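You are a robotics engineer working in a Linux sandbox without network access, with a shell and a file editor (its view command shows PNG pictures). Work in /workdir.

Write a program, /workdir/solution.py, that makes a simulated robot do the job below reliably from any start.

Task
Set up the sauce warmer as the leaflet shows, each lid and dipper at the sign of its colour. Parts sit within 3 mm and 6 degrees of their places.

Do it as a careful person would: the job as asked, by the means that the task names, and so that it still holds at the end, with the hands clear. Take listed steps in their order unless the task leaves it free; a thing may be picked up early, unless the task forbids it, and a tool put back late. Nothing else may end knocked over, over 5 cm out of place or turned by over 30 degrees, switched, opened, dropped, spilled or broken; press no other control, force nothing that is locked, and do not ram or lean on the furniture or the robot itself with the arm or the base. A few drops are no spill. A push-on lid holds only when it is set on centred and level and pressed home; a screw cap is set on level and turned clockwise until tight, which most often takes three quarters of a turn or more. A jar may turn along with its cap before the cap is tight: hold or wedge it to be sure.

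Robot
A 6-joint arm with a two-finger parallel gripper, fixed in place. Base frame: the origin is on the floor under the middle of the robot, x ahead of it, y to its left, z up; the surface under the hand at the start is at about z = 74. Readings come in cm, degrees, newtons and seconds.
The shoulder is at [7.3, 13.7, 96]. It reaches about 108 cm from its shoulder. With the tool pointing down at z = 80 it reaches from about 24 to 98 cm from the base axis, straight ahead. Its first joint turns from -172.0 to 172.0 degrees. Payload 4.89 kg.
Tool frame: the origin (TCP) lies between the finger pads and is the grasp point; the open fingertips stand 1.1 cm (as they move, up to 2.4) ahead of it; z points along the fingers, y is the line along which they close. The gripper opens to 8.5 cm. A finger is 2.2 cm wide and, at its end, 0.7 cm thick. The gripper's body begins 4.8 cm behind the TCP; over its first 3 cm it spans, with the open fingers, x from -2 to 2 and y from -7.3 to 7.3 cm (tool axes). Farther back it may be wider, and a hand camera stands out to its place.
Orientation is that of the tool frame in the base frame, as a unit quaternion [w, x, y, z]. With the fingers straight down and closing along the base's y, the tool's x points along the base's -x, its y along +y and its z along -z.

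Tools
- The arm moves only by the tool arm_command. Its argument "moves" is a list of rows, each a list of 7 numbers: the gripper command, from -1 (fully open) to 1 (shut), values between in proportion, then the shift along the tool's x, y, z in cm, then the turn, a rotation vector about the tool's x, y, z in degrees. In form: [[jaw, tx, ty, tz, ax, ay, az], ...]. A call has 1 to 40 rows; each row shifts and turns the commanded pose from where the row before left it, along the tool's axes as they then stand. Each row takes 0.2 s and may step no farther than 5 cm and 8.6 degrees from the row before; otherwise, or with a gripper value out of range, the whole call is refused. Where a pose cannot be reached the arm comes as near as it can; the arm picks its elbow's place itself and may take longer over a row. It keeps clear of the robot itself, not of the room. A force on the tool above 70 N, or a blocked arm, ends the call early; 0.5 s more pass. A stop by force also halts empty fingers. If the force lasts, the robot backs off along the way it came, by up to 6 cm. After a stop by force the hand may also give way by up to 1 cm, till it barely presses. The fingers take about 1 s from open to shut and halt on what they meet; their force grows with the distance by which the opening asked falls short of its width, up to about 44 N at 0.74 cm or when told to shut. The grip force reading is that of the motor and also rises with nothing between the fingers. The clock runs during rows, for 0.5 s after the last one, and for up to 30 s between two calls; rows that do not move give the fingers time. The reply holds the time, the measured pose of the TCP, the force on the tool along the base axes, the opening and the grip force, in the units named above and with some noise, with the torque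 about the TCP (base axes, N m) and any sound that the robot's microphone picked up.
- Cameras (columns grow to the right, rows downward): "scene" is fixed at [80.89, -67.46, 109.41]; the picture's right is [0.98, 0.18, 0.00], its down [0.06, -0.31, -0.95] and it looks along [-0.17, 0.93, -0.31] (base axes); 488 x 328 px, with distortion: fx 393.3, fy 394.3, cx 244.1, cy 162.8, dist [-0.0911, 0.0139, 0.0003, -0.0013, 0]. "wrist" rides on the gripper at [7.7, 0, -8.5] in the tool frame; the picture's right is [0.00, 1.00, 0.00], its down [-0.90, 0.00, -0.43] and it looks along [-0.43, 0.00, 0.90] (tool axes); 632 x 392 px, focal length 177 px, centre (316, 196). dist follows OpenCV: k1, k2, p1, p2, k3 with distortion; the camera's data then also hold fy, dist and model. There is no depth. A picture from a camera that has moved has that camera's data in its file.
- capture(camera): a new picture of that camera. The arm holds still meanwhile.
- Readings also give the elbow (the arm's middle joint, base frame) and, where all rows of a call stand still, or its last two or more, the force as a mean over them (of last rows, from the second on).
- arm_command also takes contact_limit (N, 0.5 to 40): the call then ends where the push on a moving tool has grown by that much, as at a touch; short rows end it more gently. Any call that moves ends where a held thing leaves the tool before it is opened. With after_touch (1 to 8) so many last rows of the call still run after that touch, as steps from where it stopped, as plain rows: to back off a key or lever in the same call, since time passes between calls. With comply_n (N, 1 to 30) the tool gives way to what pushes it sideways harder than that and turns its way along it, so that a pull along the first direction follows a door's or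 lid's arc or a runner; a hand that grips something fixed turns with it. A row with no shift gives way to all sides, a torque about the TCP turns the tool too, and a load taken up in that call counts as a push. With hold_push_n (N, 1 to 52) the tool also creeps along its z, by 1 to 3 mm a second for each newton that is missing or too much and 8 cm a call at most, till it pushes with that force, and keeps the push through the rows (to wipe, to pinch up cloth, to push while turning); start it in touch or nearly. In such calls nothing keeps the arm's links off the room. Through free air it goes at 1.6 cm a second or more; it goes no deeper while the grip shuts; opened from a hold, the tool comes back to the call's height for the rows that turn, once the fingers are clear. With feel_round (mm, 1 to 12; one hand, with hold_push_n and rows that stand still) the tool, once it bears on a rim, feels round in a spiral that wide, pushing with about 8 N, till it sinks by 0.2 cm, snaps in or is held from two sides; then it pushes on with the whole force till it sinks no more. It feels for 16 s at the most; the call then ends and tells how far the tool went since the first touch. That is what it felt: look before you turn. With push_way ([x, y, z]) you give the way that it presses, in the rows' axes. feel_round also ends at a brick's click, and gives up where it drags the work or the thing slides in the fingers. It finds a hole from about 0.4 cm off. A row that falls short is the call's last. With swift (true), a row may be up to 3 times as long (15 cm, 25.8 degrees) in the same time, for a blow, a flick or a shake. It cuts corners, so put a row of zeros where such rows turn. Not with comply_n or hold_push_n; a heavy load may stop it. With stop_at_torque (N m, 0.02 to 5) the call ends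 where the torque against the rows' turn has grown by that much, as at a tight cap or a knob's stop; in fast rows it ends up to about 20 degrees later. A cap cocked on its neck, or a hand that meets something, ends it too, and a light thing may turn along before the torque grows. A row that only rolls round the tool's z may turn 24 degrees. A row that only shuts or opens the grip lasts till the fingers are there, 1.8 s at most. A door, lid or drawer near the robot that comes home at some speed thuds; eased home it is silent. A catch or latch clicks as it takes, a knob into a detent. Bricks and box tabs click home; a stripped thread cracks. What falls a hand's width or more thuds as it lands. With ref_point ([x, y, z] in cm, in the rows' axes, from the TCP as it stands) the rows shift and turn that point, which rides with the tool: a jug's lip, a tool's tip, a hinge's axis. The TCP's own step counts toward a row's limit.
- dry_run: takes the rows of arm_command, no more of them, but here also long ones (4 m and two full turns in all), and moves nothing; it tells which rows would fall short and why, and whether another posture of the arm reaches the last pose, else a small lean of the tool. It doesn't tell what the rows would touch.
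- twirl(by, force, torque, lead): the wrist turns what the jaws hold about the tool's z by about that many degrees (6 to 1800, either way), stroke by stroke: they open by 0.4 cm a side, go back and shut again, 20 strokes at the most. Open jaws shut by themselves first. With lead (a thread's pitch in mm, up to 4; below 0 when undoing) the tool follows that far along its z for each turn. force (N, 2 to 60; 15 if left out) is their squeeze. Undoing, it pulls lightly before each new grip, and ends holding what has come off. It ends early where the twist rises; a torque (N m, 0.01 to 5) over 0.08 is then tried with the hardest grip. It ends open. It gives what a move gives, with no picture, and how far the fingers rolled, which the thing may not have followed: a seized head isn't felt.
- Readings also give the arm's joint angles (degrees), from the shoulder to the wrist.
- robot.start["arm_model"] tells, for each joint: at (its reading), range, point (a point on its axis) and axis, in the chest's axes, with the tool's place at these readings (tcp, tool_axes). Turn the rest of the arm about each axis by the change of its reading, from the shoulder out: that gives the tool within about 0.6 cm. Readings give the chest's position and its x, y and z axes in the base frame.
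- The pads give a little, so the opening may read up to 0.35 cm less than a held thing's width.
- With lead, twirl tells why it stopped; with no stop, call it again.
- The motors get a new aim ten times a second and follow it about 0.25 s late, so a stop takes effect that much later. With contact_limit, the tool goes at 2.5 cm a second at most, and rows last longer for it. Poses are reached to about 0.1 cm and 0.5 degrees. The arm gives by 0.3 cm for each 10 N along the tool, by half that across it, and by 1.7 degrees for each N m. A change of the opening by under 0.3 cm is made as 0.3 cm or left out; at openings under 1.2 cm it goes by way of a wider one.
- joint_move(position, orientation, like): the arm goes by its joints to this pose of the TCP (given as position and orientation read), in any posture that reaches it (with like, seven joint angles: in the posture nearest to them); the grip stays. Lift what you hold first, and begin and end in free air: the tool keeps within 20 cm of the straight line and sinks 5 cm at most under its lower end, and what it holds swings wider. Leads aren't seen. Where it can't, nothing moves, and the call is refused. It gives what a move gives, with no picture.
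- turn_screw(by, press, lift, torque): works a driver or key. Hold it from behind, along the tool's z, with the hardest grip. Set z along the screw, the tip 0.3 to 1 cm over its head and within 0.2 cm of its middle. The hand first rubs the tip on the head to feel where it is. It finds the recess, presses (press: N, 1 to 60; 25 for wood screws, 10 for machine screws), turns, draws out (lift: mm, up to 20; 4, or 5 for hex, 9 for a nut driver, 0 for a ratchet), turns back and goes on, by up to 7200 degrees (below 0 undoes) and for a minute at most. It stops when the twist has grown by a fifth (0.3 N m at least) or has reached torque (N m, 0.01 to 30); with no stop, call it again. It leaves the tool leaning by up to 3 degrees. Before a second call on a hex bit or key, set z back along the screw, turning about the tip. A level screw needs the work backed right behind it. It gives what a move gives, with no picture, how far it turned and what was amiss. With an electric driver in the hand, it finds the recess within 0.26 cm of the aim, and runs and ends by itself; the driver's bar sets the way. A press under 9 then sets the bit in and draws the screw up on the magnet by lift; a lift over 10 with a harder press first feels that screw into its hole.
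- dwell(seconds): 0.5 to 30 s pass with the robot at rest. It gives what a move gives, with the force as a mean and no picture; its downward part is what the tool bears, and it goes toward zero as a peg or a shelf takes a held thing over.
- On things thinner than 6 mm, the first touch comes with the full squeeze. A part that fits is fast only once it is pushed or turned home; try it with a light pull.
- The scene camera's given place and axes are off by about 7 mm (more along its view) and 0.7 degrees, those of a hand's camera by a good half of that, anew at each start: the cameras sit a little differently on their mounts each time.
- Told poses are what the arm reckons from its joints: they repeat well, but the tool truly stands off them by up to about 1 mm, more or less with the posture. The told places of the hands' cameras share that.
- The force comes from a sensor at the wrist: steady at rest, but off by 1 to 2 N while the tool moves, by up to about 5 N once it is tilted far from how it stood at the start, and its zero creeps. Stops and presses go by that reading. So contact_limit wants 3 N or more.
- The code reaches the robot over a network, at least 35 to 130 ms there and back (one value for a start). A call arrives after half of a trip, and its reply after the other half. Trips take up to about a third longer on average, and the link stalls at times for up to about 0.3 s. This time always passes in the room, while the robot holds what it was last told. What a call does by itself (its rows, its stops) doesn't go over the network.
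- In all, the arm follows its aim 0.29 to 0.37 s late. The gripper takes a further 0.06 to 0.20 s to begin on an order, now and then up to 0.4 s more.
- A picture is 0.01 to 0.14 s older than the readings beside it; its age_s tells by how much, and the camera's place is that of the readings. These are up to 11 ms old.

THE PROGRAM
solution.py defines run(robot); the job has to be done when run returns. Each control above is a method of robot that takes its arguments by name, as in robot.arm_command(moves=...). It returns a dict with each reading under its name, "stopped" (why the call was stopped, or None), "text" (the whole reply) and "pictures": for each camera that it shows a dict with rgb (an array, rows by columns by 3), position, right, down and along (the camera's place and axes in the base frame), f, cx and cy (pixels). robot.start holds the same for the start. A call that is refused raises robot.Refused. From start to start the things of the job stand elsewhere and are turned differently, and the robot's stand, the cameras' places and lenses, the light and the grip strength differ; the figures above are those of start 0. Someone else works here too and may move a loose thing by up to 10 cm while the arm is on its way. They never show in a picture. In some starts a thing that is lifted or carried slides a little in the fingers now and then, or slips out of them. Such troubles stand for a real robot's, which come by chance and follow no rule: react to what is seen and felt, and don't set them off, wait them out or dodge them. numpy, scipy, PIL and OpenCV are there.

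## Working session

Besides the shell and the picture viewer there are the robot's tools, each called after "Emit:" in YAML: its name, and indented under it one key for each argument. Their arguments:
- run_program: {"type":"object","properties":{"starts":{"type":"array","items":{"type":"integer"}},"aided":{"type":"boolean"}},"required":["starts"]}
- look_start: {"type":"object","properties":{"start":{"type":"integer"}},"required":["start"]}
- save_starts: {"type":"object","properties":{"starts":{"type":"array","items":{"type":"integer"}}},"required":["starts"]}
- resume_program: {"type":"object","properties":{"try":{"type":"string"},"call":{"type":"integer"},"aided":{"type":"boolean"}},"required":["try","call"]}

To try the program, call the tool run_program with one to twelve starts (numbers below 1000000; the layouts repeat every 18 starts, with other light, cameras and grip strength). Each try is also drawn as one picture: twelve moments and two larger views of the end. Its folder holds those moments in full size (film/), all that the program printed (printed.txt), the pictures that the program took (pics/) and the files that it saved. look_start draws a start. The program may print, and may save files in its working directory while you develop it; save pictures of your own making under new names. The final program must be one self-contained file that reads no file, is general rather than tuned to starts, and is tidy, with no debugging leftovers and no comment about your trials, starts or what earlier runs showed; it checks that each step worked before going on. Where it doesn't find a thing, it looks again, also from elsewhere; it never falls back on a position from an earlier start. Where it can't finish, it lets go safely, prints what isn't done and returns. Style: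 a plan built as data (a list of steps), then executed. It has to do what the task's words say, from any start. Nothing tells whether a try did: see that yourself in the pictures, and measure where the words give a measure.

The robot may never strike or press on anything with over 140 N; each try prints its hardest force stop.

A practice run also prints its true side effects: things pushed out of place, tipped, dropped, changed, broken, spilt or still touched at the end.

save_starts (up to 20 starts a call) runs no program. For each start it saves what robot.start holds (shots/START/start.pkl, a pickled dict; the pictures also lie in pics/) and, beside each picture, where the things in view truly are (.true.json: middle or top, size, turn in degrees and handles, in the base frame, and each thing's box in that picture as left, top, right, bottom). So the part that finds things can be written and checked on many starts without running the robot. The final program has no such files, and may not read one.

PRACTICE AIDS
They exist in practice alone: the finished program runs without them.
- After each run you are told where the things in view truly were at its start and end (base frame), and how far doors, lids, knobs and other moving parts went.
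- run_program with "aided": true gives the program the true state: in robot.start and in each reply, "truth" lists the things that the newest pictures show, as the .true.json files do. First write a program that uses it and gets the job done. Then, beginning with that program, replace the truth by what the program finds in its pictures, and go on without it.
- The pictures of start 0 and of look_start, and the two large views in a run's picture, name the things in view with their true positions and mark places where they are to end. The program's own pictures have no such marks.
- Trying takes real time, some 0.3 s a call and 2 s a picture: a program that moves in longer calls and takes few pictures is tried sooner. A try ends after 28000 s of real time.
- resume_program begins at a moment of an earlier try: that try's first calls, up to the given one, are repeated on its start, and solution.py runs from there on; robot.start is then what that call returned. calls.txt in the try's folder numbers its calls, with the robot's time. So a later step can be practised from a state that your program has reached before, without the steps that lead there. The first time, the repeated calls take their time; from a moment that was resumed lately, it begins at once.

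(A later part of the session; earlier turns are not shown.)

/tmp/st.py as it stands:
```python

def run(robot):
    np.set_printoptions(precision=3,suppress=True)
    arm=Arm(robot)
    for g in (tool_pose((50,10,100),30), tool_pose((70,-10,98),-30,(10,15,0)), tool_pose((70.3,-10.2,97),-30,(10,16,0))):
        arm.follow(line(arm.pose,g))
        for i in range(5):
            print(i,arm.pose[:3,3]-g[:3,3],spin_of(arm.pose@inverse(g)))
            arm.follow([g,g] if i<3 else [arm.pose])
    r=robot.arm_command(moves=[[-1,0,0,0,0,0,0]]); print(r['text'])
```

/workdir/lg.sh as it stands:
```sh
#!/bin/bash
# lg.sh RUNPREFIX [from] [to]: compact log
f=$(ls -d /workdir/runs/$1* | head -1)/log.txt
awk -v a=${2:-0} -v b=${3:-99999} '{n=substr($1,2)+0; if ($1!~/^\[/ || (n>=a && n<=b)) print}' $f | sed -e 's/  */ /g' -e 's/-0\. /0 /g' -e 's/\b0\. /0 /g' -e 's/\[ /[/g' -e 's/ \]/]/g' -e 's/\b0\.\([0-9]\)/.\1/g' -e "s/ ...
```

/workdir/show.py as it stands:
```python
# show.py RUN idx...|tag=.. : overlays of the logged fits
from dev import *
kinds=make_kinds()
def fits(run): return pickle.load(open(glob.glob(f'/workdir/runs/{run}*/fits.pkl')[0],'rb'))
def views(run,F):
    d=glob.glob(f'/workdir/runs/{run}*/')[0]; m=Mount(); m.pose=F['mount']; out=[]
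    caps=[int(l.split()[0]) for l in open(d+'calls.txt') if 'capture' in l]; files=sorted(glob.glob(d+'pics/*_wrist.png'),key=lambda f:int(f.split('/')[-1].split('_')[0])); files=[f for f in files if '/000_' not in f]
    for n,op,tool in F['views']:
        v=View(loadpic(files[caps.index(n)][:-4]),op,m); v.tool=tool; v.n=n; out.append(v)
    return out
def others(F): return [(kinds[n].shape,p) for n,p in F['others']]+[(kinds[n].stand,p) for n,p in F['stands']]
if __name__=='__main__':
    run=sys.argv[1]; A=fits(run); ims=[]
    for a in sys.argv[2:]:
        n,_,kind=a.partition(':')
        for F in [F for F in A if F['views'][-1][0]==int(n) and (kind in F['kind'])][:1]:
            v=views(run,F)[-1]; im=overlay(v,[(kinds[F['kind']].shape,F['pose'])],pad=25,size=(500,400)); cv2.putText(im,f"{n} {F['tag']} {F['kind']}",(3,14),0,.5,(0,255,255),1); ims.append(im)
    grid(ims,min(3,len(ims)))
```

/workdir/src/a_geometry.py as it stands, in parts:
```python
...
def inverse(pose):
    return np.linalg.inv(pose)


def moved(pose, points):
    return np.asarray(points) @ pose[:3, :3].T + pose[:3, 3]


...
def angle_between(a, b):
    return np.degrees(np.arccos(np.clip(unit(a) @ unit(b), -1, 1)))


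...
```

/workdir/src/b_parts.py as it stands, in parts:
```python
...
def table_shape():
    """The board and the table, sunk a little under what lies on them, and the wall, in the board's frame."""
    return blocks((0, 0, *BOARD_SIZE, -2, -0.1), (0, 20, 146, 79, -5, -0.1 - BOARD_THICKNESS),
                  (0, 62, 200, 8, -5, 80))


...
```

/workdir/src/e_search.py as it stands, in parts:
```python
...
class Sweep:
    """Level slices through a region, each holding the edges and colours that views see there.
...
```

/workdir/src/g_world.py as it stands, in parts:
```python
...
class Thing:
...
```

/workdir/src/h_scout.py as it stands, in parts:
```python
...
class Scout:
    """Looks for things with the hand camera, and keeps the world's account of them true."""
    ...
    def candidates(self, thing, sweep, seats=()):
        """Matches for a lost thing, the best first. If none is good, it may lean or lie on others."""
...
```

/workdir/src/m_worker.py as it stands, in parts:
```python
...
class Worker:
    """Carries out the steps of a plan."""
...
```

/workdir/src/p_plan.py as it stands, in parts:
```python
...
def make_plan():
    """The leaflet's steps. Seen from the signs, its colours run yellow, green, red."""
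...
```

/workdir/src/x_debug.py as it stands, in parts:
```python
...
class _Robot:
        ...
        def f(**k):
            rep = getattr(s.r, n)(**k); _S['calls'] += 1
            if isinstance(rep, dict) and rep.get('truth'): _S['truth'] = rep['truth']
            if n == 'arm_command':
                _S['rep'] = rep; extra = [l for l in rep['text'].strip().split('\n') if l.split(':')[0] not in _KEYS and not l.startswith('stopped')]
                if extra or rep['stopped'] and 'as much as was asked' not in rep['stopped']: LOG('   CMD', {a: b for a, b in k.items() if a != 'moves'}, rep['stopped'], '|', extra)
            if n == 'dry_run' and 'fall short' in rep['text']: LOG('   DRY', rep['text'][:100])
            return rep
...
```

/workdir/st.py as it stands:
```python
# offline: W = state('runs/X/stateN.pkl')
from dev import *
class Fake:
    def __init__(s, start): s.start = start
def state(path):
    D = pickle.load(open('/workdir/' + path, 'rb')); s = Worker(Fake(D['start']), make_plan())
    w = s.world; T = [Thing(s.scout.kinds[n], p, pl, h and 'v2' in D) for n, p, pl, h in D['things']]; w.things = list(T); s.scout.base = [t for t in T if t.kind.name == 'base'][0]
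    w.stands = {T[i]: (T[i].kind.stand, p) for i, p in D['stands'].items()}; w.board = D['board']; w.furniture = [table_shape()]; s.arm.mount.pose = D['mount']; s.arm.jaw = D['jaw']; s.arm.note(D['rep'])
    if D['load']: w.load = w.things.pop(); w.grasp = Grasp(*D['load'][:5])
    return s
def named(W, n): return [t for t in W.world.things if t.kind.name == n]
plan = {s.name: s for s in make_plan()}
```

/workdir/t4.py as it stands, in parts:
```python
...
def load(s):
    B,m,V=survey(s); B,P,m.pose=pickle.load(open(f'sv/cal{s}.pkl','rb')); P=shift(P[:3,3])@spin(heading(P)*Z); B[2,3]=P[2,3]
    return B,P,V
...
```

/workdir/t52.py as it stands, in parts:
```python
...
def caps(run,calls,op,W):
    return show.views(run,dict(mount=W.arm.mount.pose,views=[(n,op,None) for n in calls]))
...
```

```bash
cd /workdir; ./lg.sh 040_start3 | grep -v "search\|hold w\|refit" | cut -c1-190; echo; ./lg.sh 040_start8 | grep -v "search\|hold w\|refit"| cut -c1-190
```

```text
[51] board [58.29 25.12 75.21] -45.0 mount [-.27 -.01 .43] [-.29 -.26 .2] base [62.91 29.71 75.21] [0 0 0.]
[51] left candle: pick at [-5.7 -16.7 1.1] tilt 0 cost 1.1 w4.38 lean 0/0 clr 1.6/.9 hid .0
[61] INJECT left candle [-9. 5.5 8.]
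[62] TROUBLE the arm was stopped on its way: test drop [-9. 5.5 8.]
[76] cands ['e0.77 c1.0 s2.0 [-8.8 4. 3.6] t176']
[85] cands ['e0.76 c1.0 s1.6 [-8.8 4. 3.6] t177']
[85] examine candle True e0.67 c1.0 s2.5 [0 -.02 .02] [0 179.6 .8] | true [-.03 .01 -.22] tilt 0
[85] found again candle [-8.9 5.5 5.6] -> [-8.8 4. 3.6] tilt 3
[104] left candle: pick at [-8.8 4. 3.6] tilt 3 cost 1.2 w4.38 lean 3/0 clr 1.5/.9 hid .0
[118] home True [.02 -.04 .11] stopped
[121] SITS candle True [.1 .03 .01] [0 .5 0] | true [-.13 .1 -.2] tilt 0 inbase [-9.05 -.84 2.9]
[121] middle candle: pick at [13.1 -8.4 1.1] tilt 0 cost 1.1 w4.38 lean 0/0 clr 1.6/.9 hid .0
[135] home False [.05 0 .49] stopped
[140] home True [.03 .01 .02] stopped
[140] home True [.03 .01 .02] stopped
[143] SITS candle True [.02 -.03 .01] [-.2 -.1 0] | true [-.01 .08 -.21] tilt 0 inbase [.07 -.92 2.9]
[143] right candle: pick at [-7.1 -8.1 1.1] tilt 0 cost 1.1 w4.38 lean 0/0 clr 1.6/.9 hid .0
[153] INJECT right candle [9.1 5.4 9.4]
[154] TROUBLE the arm was stopped on its way: test drop [9.1 5.4 9.4]
[168] cands ['e0.72 c1.0 s1.9 [1.4 -.9 4.1] t178', 'e0.38 c1.0 s0.9 [25.9 -2.6 1.1] t175', 'e0.37 c1.0 s0.7 [21.4 -4.3 2.1] t99']
[177] cands ['e0.70 c1.0 s1.6 [1.5 -.9 4.1] t176']
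[177] examine candle True e0.65 c1.0 s2.6 [-.02 -.01 -.06] [-.1 -178.3 -1.] | true [.04 -.03 -.25] tilt 0
[177] found again candle [9.1 5.4 6.9] -> [1.5 -.9 4.1] tilt 4
[196] SITS candle True [-.02 .08 .03] [.4 1.6 0] | true [0 .07 -.23] tilt 0 inbase [-9.05 -.85 2.9]
[196] SITS candle True [.13 -.03 .02] [-.4 .8 0] | true [-.07 .05 -.21] tilt 0 inbase [.07 -.92 2.9]
[196] right candle: pick at [1.5 -.9 4.1] tilt 4 cost 1.2 w4.38 lean 4/0 clr 1.4/.9 hid .0
[212] home True [.02 .05 .17] stopped
[215] SITS candle True [-.03 .01 0] [.1 -.3 0] | true [.04 -.01 -.2] tilt 0 inbase [9.05 -1. 2.9]
[215] left panel: pick at [20.8 10.8 4.6] tilt 0 cost .2 w0.5 lean 0/0 clr 3.0/3.0 hid .0
[225] INJECT left panel [8.1 8.9 15.9]
[226] TROUBLE the arm was stopped on its way: test drop [8.2 8.9 15.9]
[240] cands ['e0.46 c1.0 s1.1 [-11.9 5.6 5.4] t87', 'e0.56 c1.0 s0.3 [7.3 -2.1 6.3] t174', 'e0.41 c1.0 s0.7 [.4 -2.4 7.3] t71']
[249] cands []
[249] examine panel False e0.19 c1.0 s1.5 [0 0 -0.] [0 0 0.] 
[258] cands []
[258] examine panel False e0.16 c0.9 s1.3 [0 0 0.] [0 0 -0.] 
[270] cands ['e0.40 c1.0 s1.7 [21.7 -1.9 4.8] t16', 'e0.33 c1.0 s4.0 [-12. 5.3 5.9] t92']
[279] cands []
[279] examine panel False e0.32 c1.0 s1.1 [0 0 0.] [0 0 -0.] 
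[288] cands []
[288] examine panel False e0.24 c1.0 s1.5 [0 0 -0.] [0 0 0.] 
[300] cands ['e0.38 c1.0 s3.4 [21.7 -1.9 4.7] t15']
[309] cands []
[309] examine panel False e0.34 c1.0 s1.1 [0 0 0.] [0 0 -0.] 
[309] TROUBLE the panel is not to be seen any more [23.6 -1.6 19.6]
[321] cands ['e0.61 c1.0 s0.3 [2.1 -2.3 6.3] t174', 'e0.49 c1.0 s0.4 [5.4 18.5 4.2] t165', 'e0.48 c1.0 s0.4 [3.6 -1.7 7.4] t15']
[330] cands []
[330] examine panel False e0.15 c0.8 s1.3 [0 0 0.] [0 0 0.] 
[339] cands []
[339] examine panel False e0.13 c1.0 s1.3 [0 0 -0.] [0 0 -0.] 
[351] cands []
[363] cands ['e0.37 c1.0 s2.3 [21.6 -2. 4.7] t14', 'e0.34 c1.0 s3.2 [-12.8 5.9 4.7] t94', 'e0.41 c1.0 s1.3 [-25.3 -15.6 3.7] t92']
[372] cands []
[372] examine panel False e0.33 c1.0 s1.0 [0 0 -0.] [0 0 -0.] 
[381] cands []
[381] examine panel False e0.20 c1.0 s1.4 [0 0 -0.] [0 0 -0.] 
[381] QUIT left panel the panel is not to be seen any more
[381] right panel: pick at [8.1 8.7 11.6] tilt 0 cost .2 w0.5 lean 0/0 clr 3.0/3.0 hid .0
[385] TROUBLE not where it was: panel [8.2 8.7 21.9]
[397] cands ['e0.66 c1.0 s0.4 [-1.3 -2.3 6.7] t175', 'e0.45 c1.0 s1.1 [-12. 5.5 5.3] t86', 'e0.44 c1.0 s1.2 [21.3 11.2 5.1] t12']
[406] cands ['e0.33 c1.0 s0.9 [-1.5 -1.8 4.9] t175', 'e0.33 c1.0 s0.8 [4.5 -1.9 4.3] t95']
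[406] examine panel True e0.33 c1.0 s0.9 [.4 -.4 1.78] [11.6 8.5 -179.2] 
[406] found again panel [8.1 8.7 11.6] -> [-1.5 -1.8 4.9] tilt 175
[406] right panel: pick at [20.8 -2. 4.6] tilt 0 cost 1.3 w0.5 lean 0/0 clr 1.1/3.0 hid .0
[410] LEFT panel e0.14 c1.0 s0.6
[410] TROUBLE not where it was: panel [20.9 -4.8 14.]
[422] cands ['e0.54 c1.0 s0.5 [16.5 -16.8 4.6] t171']
[431] cands []
[431] examine panel False e0.19 c0.7 s0.9 [0 0 0.] [0 0 0.] 
[443] cands []
[455] cands []
[455] TROUBLE the panel is not to be seen any more [-31.5 25.8 29.5]
[467] cands ['e0.46 c1.0 s0.6 [3.2 17.5 4.5] t92']
[476] cands []
[476] examine panel False e0.14 c1.0 s1.7 [0 0 0.] [0 0 0.] 
[488] cands []
[500] cands []
[500] QUIT right panel the panel is not to be seen any more
[519] SITS candle True [-.06 .11 .03] [1.1 2.5 -.1] | true [.07 .07 -.22] tilt 0 inbase [-9.05 -.85 2.9]
[519] SITS candle True [.14 -.02 .02] [-.4 1. 0] | true [-.06 .05 -.22] tilt 0 inbase [.07 -.92 2.9]
[519] SITS candle True [-.06 0 0] [.8 .1 0] | true [.02 .02 -.2] tilt 0 inbase [9.05 -.99 2.9]
[521] END 6025s real, cpu 4920s, clock 1626.5

[51] board [46.29 21.71 75.19] -44.5 mount [.14 .27 -.54] [.15 -.18 .16] base [50.83 26.37 75.19] [0 0 0.]
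[51] left candle: pick at [12.5 -9.5 1.1] tilt 0 cost 1.1 w4.38 lean 0/0 clr 1.6/.9 hid .0
[58] CMD {} stopped in row 12: the held thing left the tool| []
[58] TROUBLE it slipped out of the fingers [12.5 -9.5 7.5]
[72] cands ['e0.76 c1.0 s1.9 [12.4 -10.4 1.1] t177']
[81] cands ['e0.73 c1.0 s1.6 [12.4 -10.4 1.1] t176']
[81] examine candle True e0.63 c1.0 s2.6 [.03 -.05 -.07] [0 -178.7 -2.] | true [-.03 -.01 -.25] tilt 0
[81] found again candle [12.5 -9.5 5.] -> [12.4 -10.4 1.1] tilt 4
[100] left candle: pick at [5.2 -7.3 1.1] tilt 0 cost 1.1 w4.38 lean 0/0 clr 1.5/.9 hid .0
[110] INJECT left candle [.5 -3. 9.]
[111] TROUBLE the arm was stopped on its way: test drop [.5 -3. 9.]
[125] cands ['e0.77 c1.0 s1.9 [5.2 -7.3 1.1] t178']
[134] cands ['e0.72 c1.0 s1.6 [5.1 -7.4 1.1] t176']
[134] examine candle True e0.61 c1.0 s2.6 [.06 -.04 -.06] [0 -178.3 -1.9] | true [.04 -.01 -.25] tilt 0
[134] found again candle [.5 -2.9 6.6] -> [5.1 -7.4 1.1] tilt 4
[153] left candle: pick at [12.4 -10.4 1.1] tilt 4 cost 1.2 w4.38 lean 4/0 clr 1.4/.9 hid .0
[168] home False [-.02 -.02 .48] stopped
[173] home False [-.05 -.02 .46] stopped
[174] CMD {'hold_push_n': 8, 'feel_round': 3} stopped in row 3: it sank and bears again, or is held from two sides| ['the tool went since the first touch: [.07, .01, -.5]
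[175] home True [-.02 0 -.07] stopped
[178] SITS candle True [-.09 .01 .01] [0 -.6 0] | true [.03 -.02 -.19] tilt 0 inbase [-8.92 -.91 2.9]
[178] middle candle: pick at [-5.6 -6.4 1.1] tilt 0 cost 1.2 w4.38 lean 0/0 clr 1.3/.9 hid .0
[188] INJECT middle candle [-2.8 -.4 9.]
[189] TROUBLE the arm was stopped on its way: test drop [-2.8 -.4 9.]
[203] cands ['e0.82 c1.0 s2.0 [-4.8 -6.2 1.1] t177', 'e0.60 c1.0 s0.8 [-19.9 -17.8 2.1] t82']
[212] cands ['e0.77 c1.0 s1.6 [-4.8 -6.2 1.2] t176']
[212] examine candle True e0.64 c1.0 s2.5 [.01 0 -.01] [0 -178.6 .2] | true [-.05 0 -.24] tilt 0
[212] found again candle [-2.7 -.4 6.6] -> [-4.8 -6.2 1.2] tilt 4
[231] SITS candle True [-.04 .02 .01] [-.1 -1.8 0] | true [.06 .02 -.19] tilt 0 inbase [-8.92 -.91 2.9]
[231] middle candle: pick at [5.1 -7.4 1.1] tilt 4 cost 1.2 w4.38 lean 4/0 clr 1.4/.9 hid .0
[246] home False [-.01 .02 .46] stopped
[251] home True [0 -.03 .1] stopped
[251] home True [0 -.03 .1] stopped
[254] SITS candle True [-.04 -.02 0] [0 -.2 0] | true [-.02 -.07 -.18] tilt 0 inbase [-.01 -.99 2.9]
[254] right candle: pick at [-4.8 -6.2 1.2] tilt 4 cost 1.3 w4.38 lean 4/0 clr 1.4/.9 hid .0
[264] INJECT right candle [8.9 5.6 7.8]
[265] TROUBLE the arm was stopped on its way: test drop [8.9 5.6 7.8]
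[279] cands ['e0.82 c1.0 s2.0 [4.4 2.1 3.] t177', 'e0.43 c1.0 s1.1 [20.8 -4.3 4.5] t86']
[288] cands ['e0.77 c1.0 s1.6 [4.4 2.1 3.] t177']
[288] examine candle True e0.62 c1.0 s2.5 [-.01 -.05 .04] [0 -179.9 -1.] | true [.04 .01 -.26] tilt 0
[288] found again candle [8.9 5.6 5.4] -> [4.4 2.1 3.] tilt 3
[307] SITS candle True [-.03 .02 .01] [0 -2.8 0] | true [.06 .03 -.2] tilt 0 inbase [-8.92 -.9 2.9]
[307] SITS candle True [-.09 0 -.01] [.8 -.3 0] | true [-.08 -.02 -.17] tilt 0 inbase [-.01 -.99 2.9]
[307] right candle: pick at [4.4 2.1 3.] tilt 3 cost 2.1 w4.38 lean 3/0 clr .8/.9 hid .0
[321] home True [.01 -.05 .09] stopped
[324] SITS candle True [.05 .02 -.01] [-.1 -.4 0] | true [.03 .02 -.18] tilt 0 inbase [9.05 -.89 2.9]
[324] left panel: pick at [20.8 10.8 4.6] tilt 0 cost .2 w0.5 lean 0/0 clr 1.8/3.0 hid .0
[334] INJECT left panel [14.5 9.8 15.9]
[335] TROUBLE the arm was stopped on its way: test drop [14.5 9.8 15.9]
[349] cands ['e0.61 c1.0 s0.3 [10.1 -2.2 5.] t177', 'e0.41 c1.0 s0.8 [1.8 20.7 4.1] t166', 'e0.37 c1.0 s0.4 [-.6 -1.9 6.5] t172']
[358] cands []
[358] examine panel False e0.17 c1.0 s1.0 [0 0 0.] [0 0 0.] 
[367] cands ['e0.37 c1.0 s1.2 [1.4 22.4 5.] t174', 'e0.36 c1.0 s0.9 [.4 18. 3.2] t168']
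[367] examine panel True e0.37 c1.0 s1.2 [1.82 -.64 -.44] [29.8 -8.4 -176.2] 
[367] found again panel [14.5 9.8 11.6] -> [1.4 22.4 5.] tilt 174
[386] SITS candle True [0 .01 .01] [-.3 -3.4 -.1] | true [.09 .01 -.19] tilt 0 inbase [-8.92 -.91 2.9]
[386] SITS candle True [-.08 0 -.02] [1. -.5 0] | true [-.06 -.04 -.17] tilt 0 inbase [-.01 -.99 2.9]
[386] SITS candle True [.07 -.02 -.01] [-.2 .2 0] | true [-.01 -.04 -.18] tilt 0 inbase [9.04 -.93 2.9]
[386] left panel: pick at [20.8 -2. 4.6] tilt 0 cost 1.2 w0.5 lean 0/0 clr 1.5/3.0 hid .0
[396] SLID w0.48 e0.26 c1.0 s0.7 [.46 0 -.35] [0 2.3 0] 
[403] no slide after all
[405] home False [-.01 .04 2.32] stopped
[412] home False [.02 .08 2.33] stopped
[413] CMD {'hold_push_n': 8, 'feel_round': 3} None | ['the tool went since the first touch: [-.04, .0, -.65]']
[416] SLID w0.48 e0.53 c1.0 s0.7 [-1.47 0 0] [0 -10.6 0] 
[416] home False [.06 1.46 2.9] no stop
[425] home False [-.06 .01 1.86] stopped
[426] CMD {'hold_push_n': 8, 'feel_round': 3} None | ['the tool went since the first touch: [-.17, .08, -.08]']
[427] home True [-.04 .05 .09] no stop
[430] SITS panel True [0 -.01 0] [0 .3 -1.5] 
[430] TROUBLE no grasp is clear [-14.5 6.6 16.2]
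[442] cands ['e0.34 c1.0 s1.1 [-4.5 22. 4.6] t11']
[451] cands ['e0.37 c1.0 s1.0 [.8 22.5 4.9] t172', 'e0.38 c1.0 s0.8 [-.6 23.2 5.4] t168']
[451] examine panel True e0.37 c1.0 s1.0 [1.19 -5.08 .95] [-3.1 -164.9 13.1] 
[451] found again panel [1.4 22.4 5.] -> [.8 22.5 4.9] tilt 172
[451] QUIT right panel no grasp is clear
[470] SITS candle True [-.01 .02 -.02] [-.5 -2.7 -.3] | true [.07 .01 -.16] tilt 0 inbase [-8.85 -.98 2.9]
[470] SITS candle True [-.08 .02 -.04] [1.1 0 .1] | true [-.07 -.02 -.14] tilt 0 inbase [.06 -1.06 2.9]
[470] SITS candle True [.05 -.02 .01] [-.4 .7 0] | true [-.01 -.03 -.19] tilt 0 inbase [9.11 -1. 2.9]
[470] SITS panel True [.03 -.07 -.03] [-.1 -.2 0] 
[472] END 1411s real, cpu 628s, clock 1029.8
```

```bash
cd /workdir; python3 - <<'E'
import cv2,glob,numpy as np
ims=[]
for r,cs in (('040_start3',(234,240)),('040_start8',(343,349))):
    d=f'/workdir/runs/{r}/'; caps=[int(l.split()[0]) for l in open(d+'calls.txt') if 'capture' in l]; files=sorted((f for f in glob.glob(d+'pics/*_wrist.png') if '/000_' not in f),key=lambda f:int(f.split('/')[-1].split('_')[0]))
    ims.append(np.hstack([cv2.resize(cv2.imread(files[caps.index(c)])[:300,100:530],None,fx=1.5,fy=1.5) for c in cs]))
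cv2.imwrite('/workdir/v/a.png',np.vstack(ims))
E
```

```text
(no output)
```

View /workdir/v/a.png

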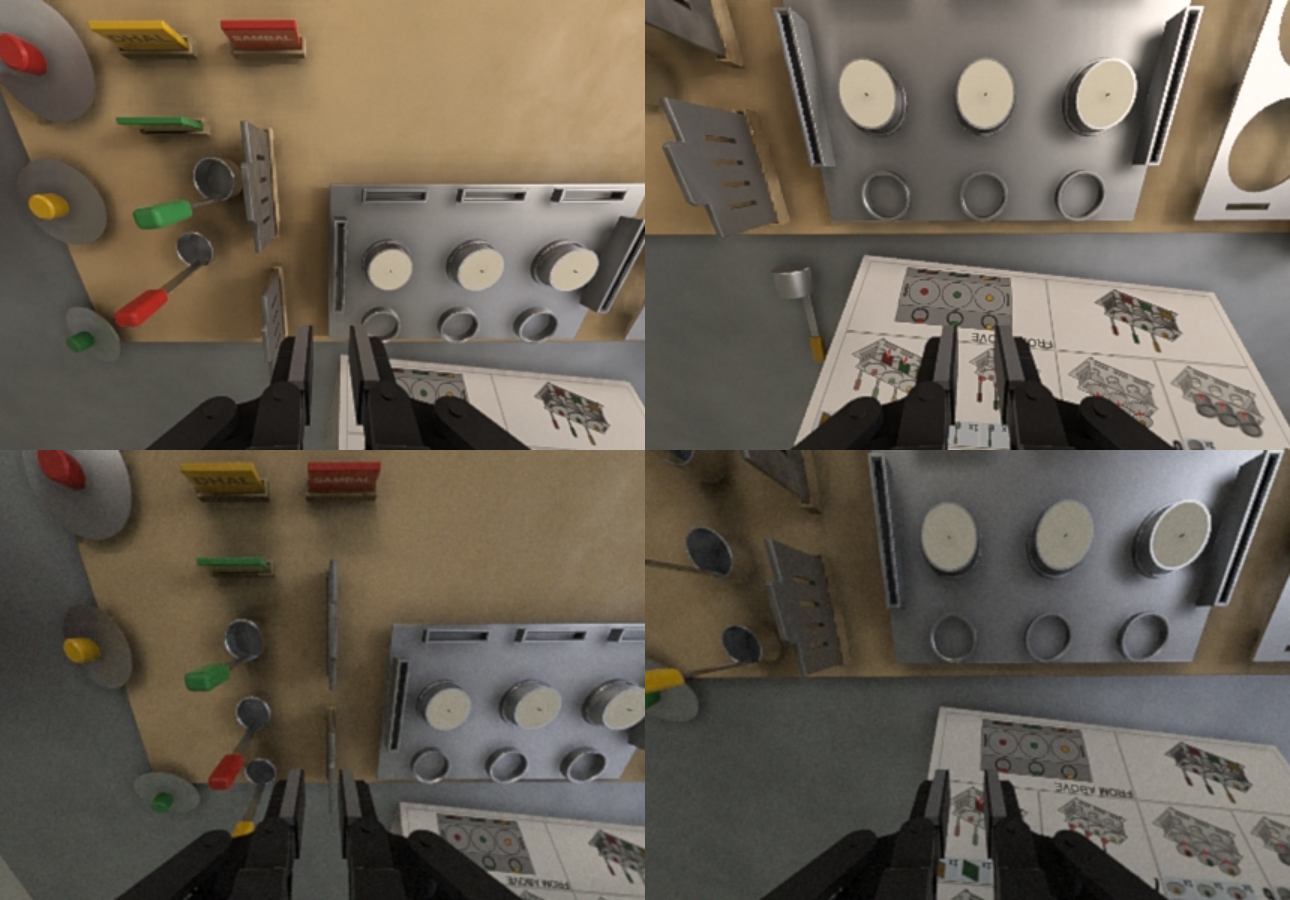

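```bash
cd /workdir && grep -h "examine" runs/03[3-8]*/log.txt | grep True | awk '{k=$3; if ($4!="True") k=$4; for(i=1;i<=NF;i++) if ($i=="True") print k, $(i+1), $(i+2), $(i+3)}' | sort | awk '{a[$1]=a[$1]" "$2"/"$3"/"$4} END{for(k in a) print k, a[k]}' | sed 's/c1.0\///g; s/e0//g'
cat > t53.py <<'E'
# t53.py RUN call...: replay of Scout.candidates
from st import *
import show,cProfile,pstats
def setup(run,F):
    W=Worker(Fake(pickle.load(open(glob.glob(f'runs/{run}*/state*.pkl')[0],'rb'))['start']),make_plan()); w=W.world; K=W.scout.kinds
    w.board=F['board']; w.furniture=[table_shape()]; w.things=[Thing(K[n],p,lost=l) for (n,p),l in zip(F['others'],F['lost'])]; W.scout.base=w.things[0]; W.arm.mount.pose=F['mount']
    w.stands={i:(K[n].stand,p) for i,(n,p) in enumerate(F['stands'])}; t=Thing(K[F['kind']],F['pose'],lost=True); w.things.append(t)
    lo,hi,cell=F['grid']; return W,t,Sweep(show.views(run,F),w.board,lo,hi+cell/2,cell)
if __name__=='__main__':
  for a in sys.argv[1:]:
    run,n=a.split(':')
    for F in [F for F in show.fits(run) if F['tag']=='cand' and F['views'][-1][0]==int(n)][:1]:
        W,t,sw=setup(run,F); t0=time.time(); pr=cProfile.Profile(); R=pr.runcall(W.scout.candidates,t,sw,F['seats']) if 'P' in __import__('os').environ else W.scout.candidates(t,sw,F['seats'])
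        print(a,F['kind'],f'{time.time()-t0:.0f}s',[f"{x.support:.2f} s{x.shown:.1f} {moved(inverse(W.world.board)@x.pose,t.kind.shape.middle).round(1)} t{angle_between(x.pose[:3,2],Z):.0f}" for x in R[:4]],flush=True)
        if 'P' in __import__('os').environ: pstats.Stats(pr).sort_stats('cumtime').print_stats(14)
E
P=1 python3 t53.py 040_start3:240 | cut -c1-150 | grep -v "^$" | head -30
```

```text
lid  .75/s1.7
dipper  .52/s1.6 .53/s1.4 .57/s1.3 .58/s1.4 .59/s1.3 .59/s1.5 .60/s1.7 .61/s1.4 .61/s1.9 .61/s2.0 .61/s2.0 .62/s2.0 .63/c0.6/s1.9 .63/s1.8 .63/s2.0 .63/s2.0 .63/s2.0 .63/s2.0 .67/s1.9 .75/s1.3
pot  .69/s1.5 .70/s1.5 .70/s1.5 .71/s1.5 .71/s1.5 .71/s1.5 .71/s1.6 .72/s1.5 .72/s1.5 .72/s1.5 .72/s1.5 .74/s1.5 .76/s1.0 .76/s1.5 .76/s1.5 .79/s1.5
candle  .55/s2.6 .58/s1.6 .60/s1.6 .62/s1.6 .62/s1.6 .68/s1.7 .69/c0.9/s1.6 .72/c0.9/s1.7 .77/s1.0
sign  .70/c0.7/s1.9 .74/s1.6 .76/s1.2 .79/s2.0
040_start3:240 panel 162s ['0.46 s1.1 [-11.9   5.6   5.4] t87', '0.56 s0.3 [ 7.3 -2.1  6.3] t174', '0.41 s0.7 [ 0.4 -2.4  7.3] t71', '0.40 s0.5 [21.6 
         37339599 function calls (37339577 primitive calls) in 161.636 seconds
   Ordered by: cumulative time
   List reduced from 280 to 14 due to restriction <14>
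   ncalls  tottime  percall  cumtime  percall filename:lineno(function)
        1    0.000    0.000  161.636  161.636 /workdir/src/h_scout.py:121(candidates)
        2    0.008    0.004  159.925   79.963 /workdir/src/e_search.py:280(search)
       33    0.922    0.028  115.612    3.503 /workdir/src/e_search.py:215(guesses)
    10135    2.388    0.000  114.589    0.011 /workdir/src/e_search.py:196(score)
    30405   92.074    0.003   97.989    0.003 /workdir/src/e_search.py:186(gather)
      178    0.002    0.000   44.618    0.251 /workdir/src/e_search.py:261(fit_at_rest)
      190    0.003    0.000   44.595    0.235 /workdir/src/e_search.py:62(fitted)
      190    0.313    0.002   36.036    0.190 /workdir/src/e_search.py:4(fit)
     4512    0.539    0.000   29.004    0.006 /workdir/src/d_vision.py:107(edges_of)
     5272    1.752    0.000   28.100    0.005 /workdir/src/d_vision.py:95(sees)
    37160    1.410    0.000   15.414    0.000 /workdir/src/a_geometry.py:210(hides)
    44455    5.987    0.000   11.750    0.000 /workdir/src/a_geometry.py:197(crossings)
    10308    0.394    0.000   11.081    0.001 /workdir/src/d_vision.py:143(edge_equations)
```

```bash
cd /workdir; ls; wc -l src/*; cat inject.txt; cat build.sh
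```

```text
__pycache__
ba.py
build.sh
dev.py
e1.py
e2.py
e3.py
e4.py
ed.py
explib.py
fitshape.py
fs2.py
fs3.py
fs4.py
head.py
inject.txt
lg.sh
lint.py
maxtrouble.txt
mm.py
mont.py
mont2.py
ortho.py
pic.py
pics
plot.py
runs
shots
show.py
solution.py
src
src_bak_025
src_bak_030
src_bak_031
src_bak_033
src_bak_036
src_bak_038
src_bak_039pre
st.py
start0
sv
t1.py
t10.py
t11.py
t12.py
t13.py
t14.py
t15.py
t16.py
t17.py
t18.py
t19.py
t2.py
t20.py
t21.py
t22.py
t23.py
t24.py
t25.py
t26.py
t27.py
t3.py
t30.py
t31.py
t32.py
t33.py
t34.py
t35.py
t36.py
t37.py
t38.py
t39.py
t4.py
t40.py
t41.py
t42.py
t43.py
t44.py
t45.py
t46.py
t47.py
t48.py
t49.py
t5.py
t50.py
t51.py
t52.py
t53.py
t6.py
t7.py
t8.py
t9.py
up.py
v
   259 src/a_geometry.py
   314 src/b_parts.py
    53 src/c_gripper.py
   152 src/d_vision.py
   314 src/e_search.py
   136 src/f_arm.py
   318 src/g_world.py
   203 src/h_scout.py
   295 src/m_worker.py
    31 src/p_plan.py
    11 src/r_run.py
    28 src/t_survey.py
   160 src/x_debug.py
    15 src/y_exp.py
  2289 total
{"p":{"candle":0.7,"panel":1},"skip":["plate","pot","lid","dipper","sign"],"seed":1}
#!/bin/bash
# build.sh [extra files]: concatenates src/[a-s]_*.py and the extras into solution.py
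cd /workdir; cat src/[a-s]_*.py "$@" > solution.py; python3 -m py_compile solution.py && wc -l solution.py
python3 /workdir/lint.py
```

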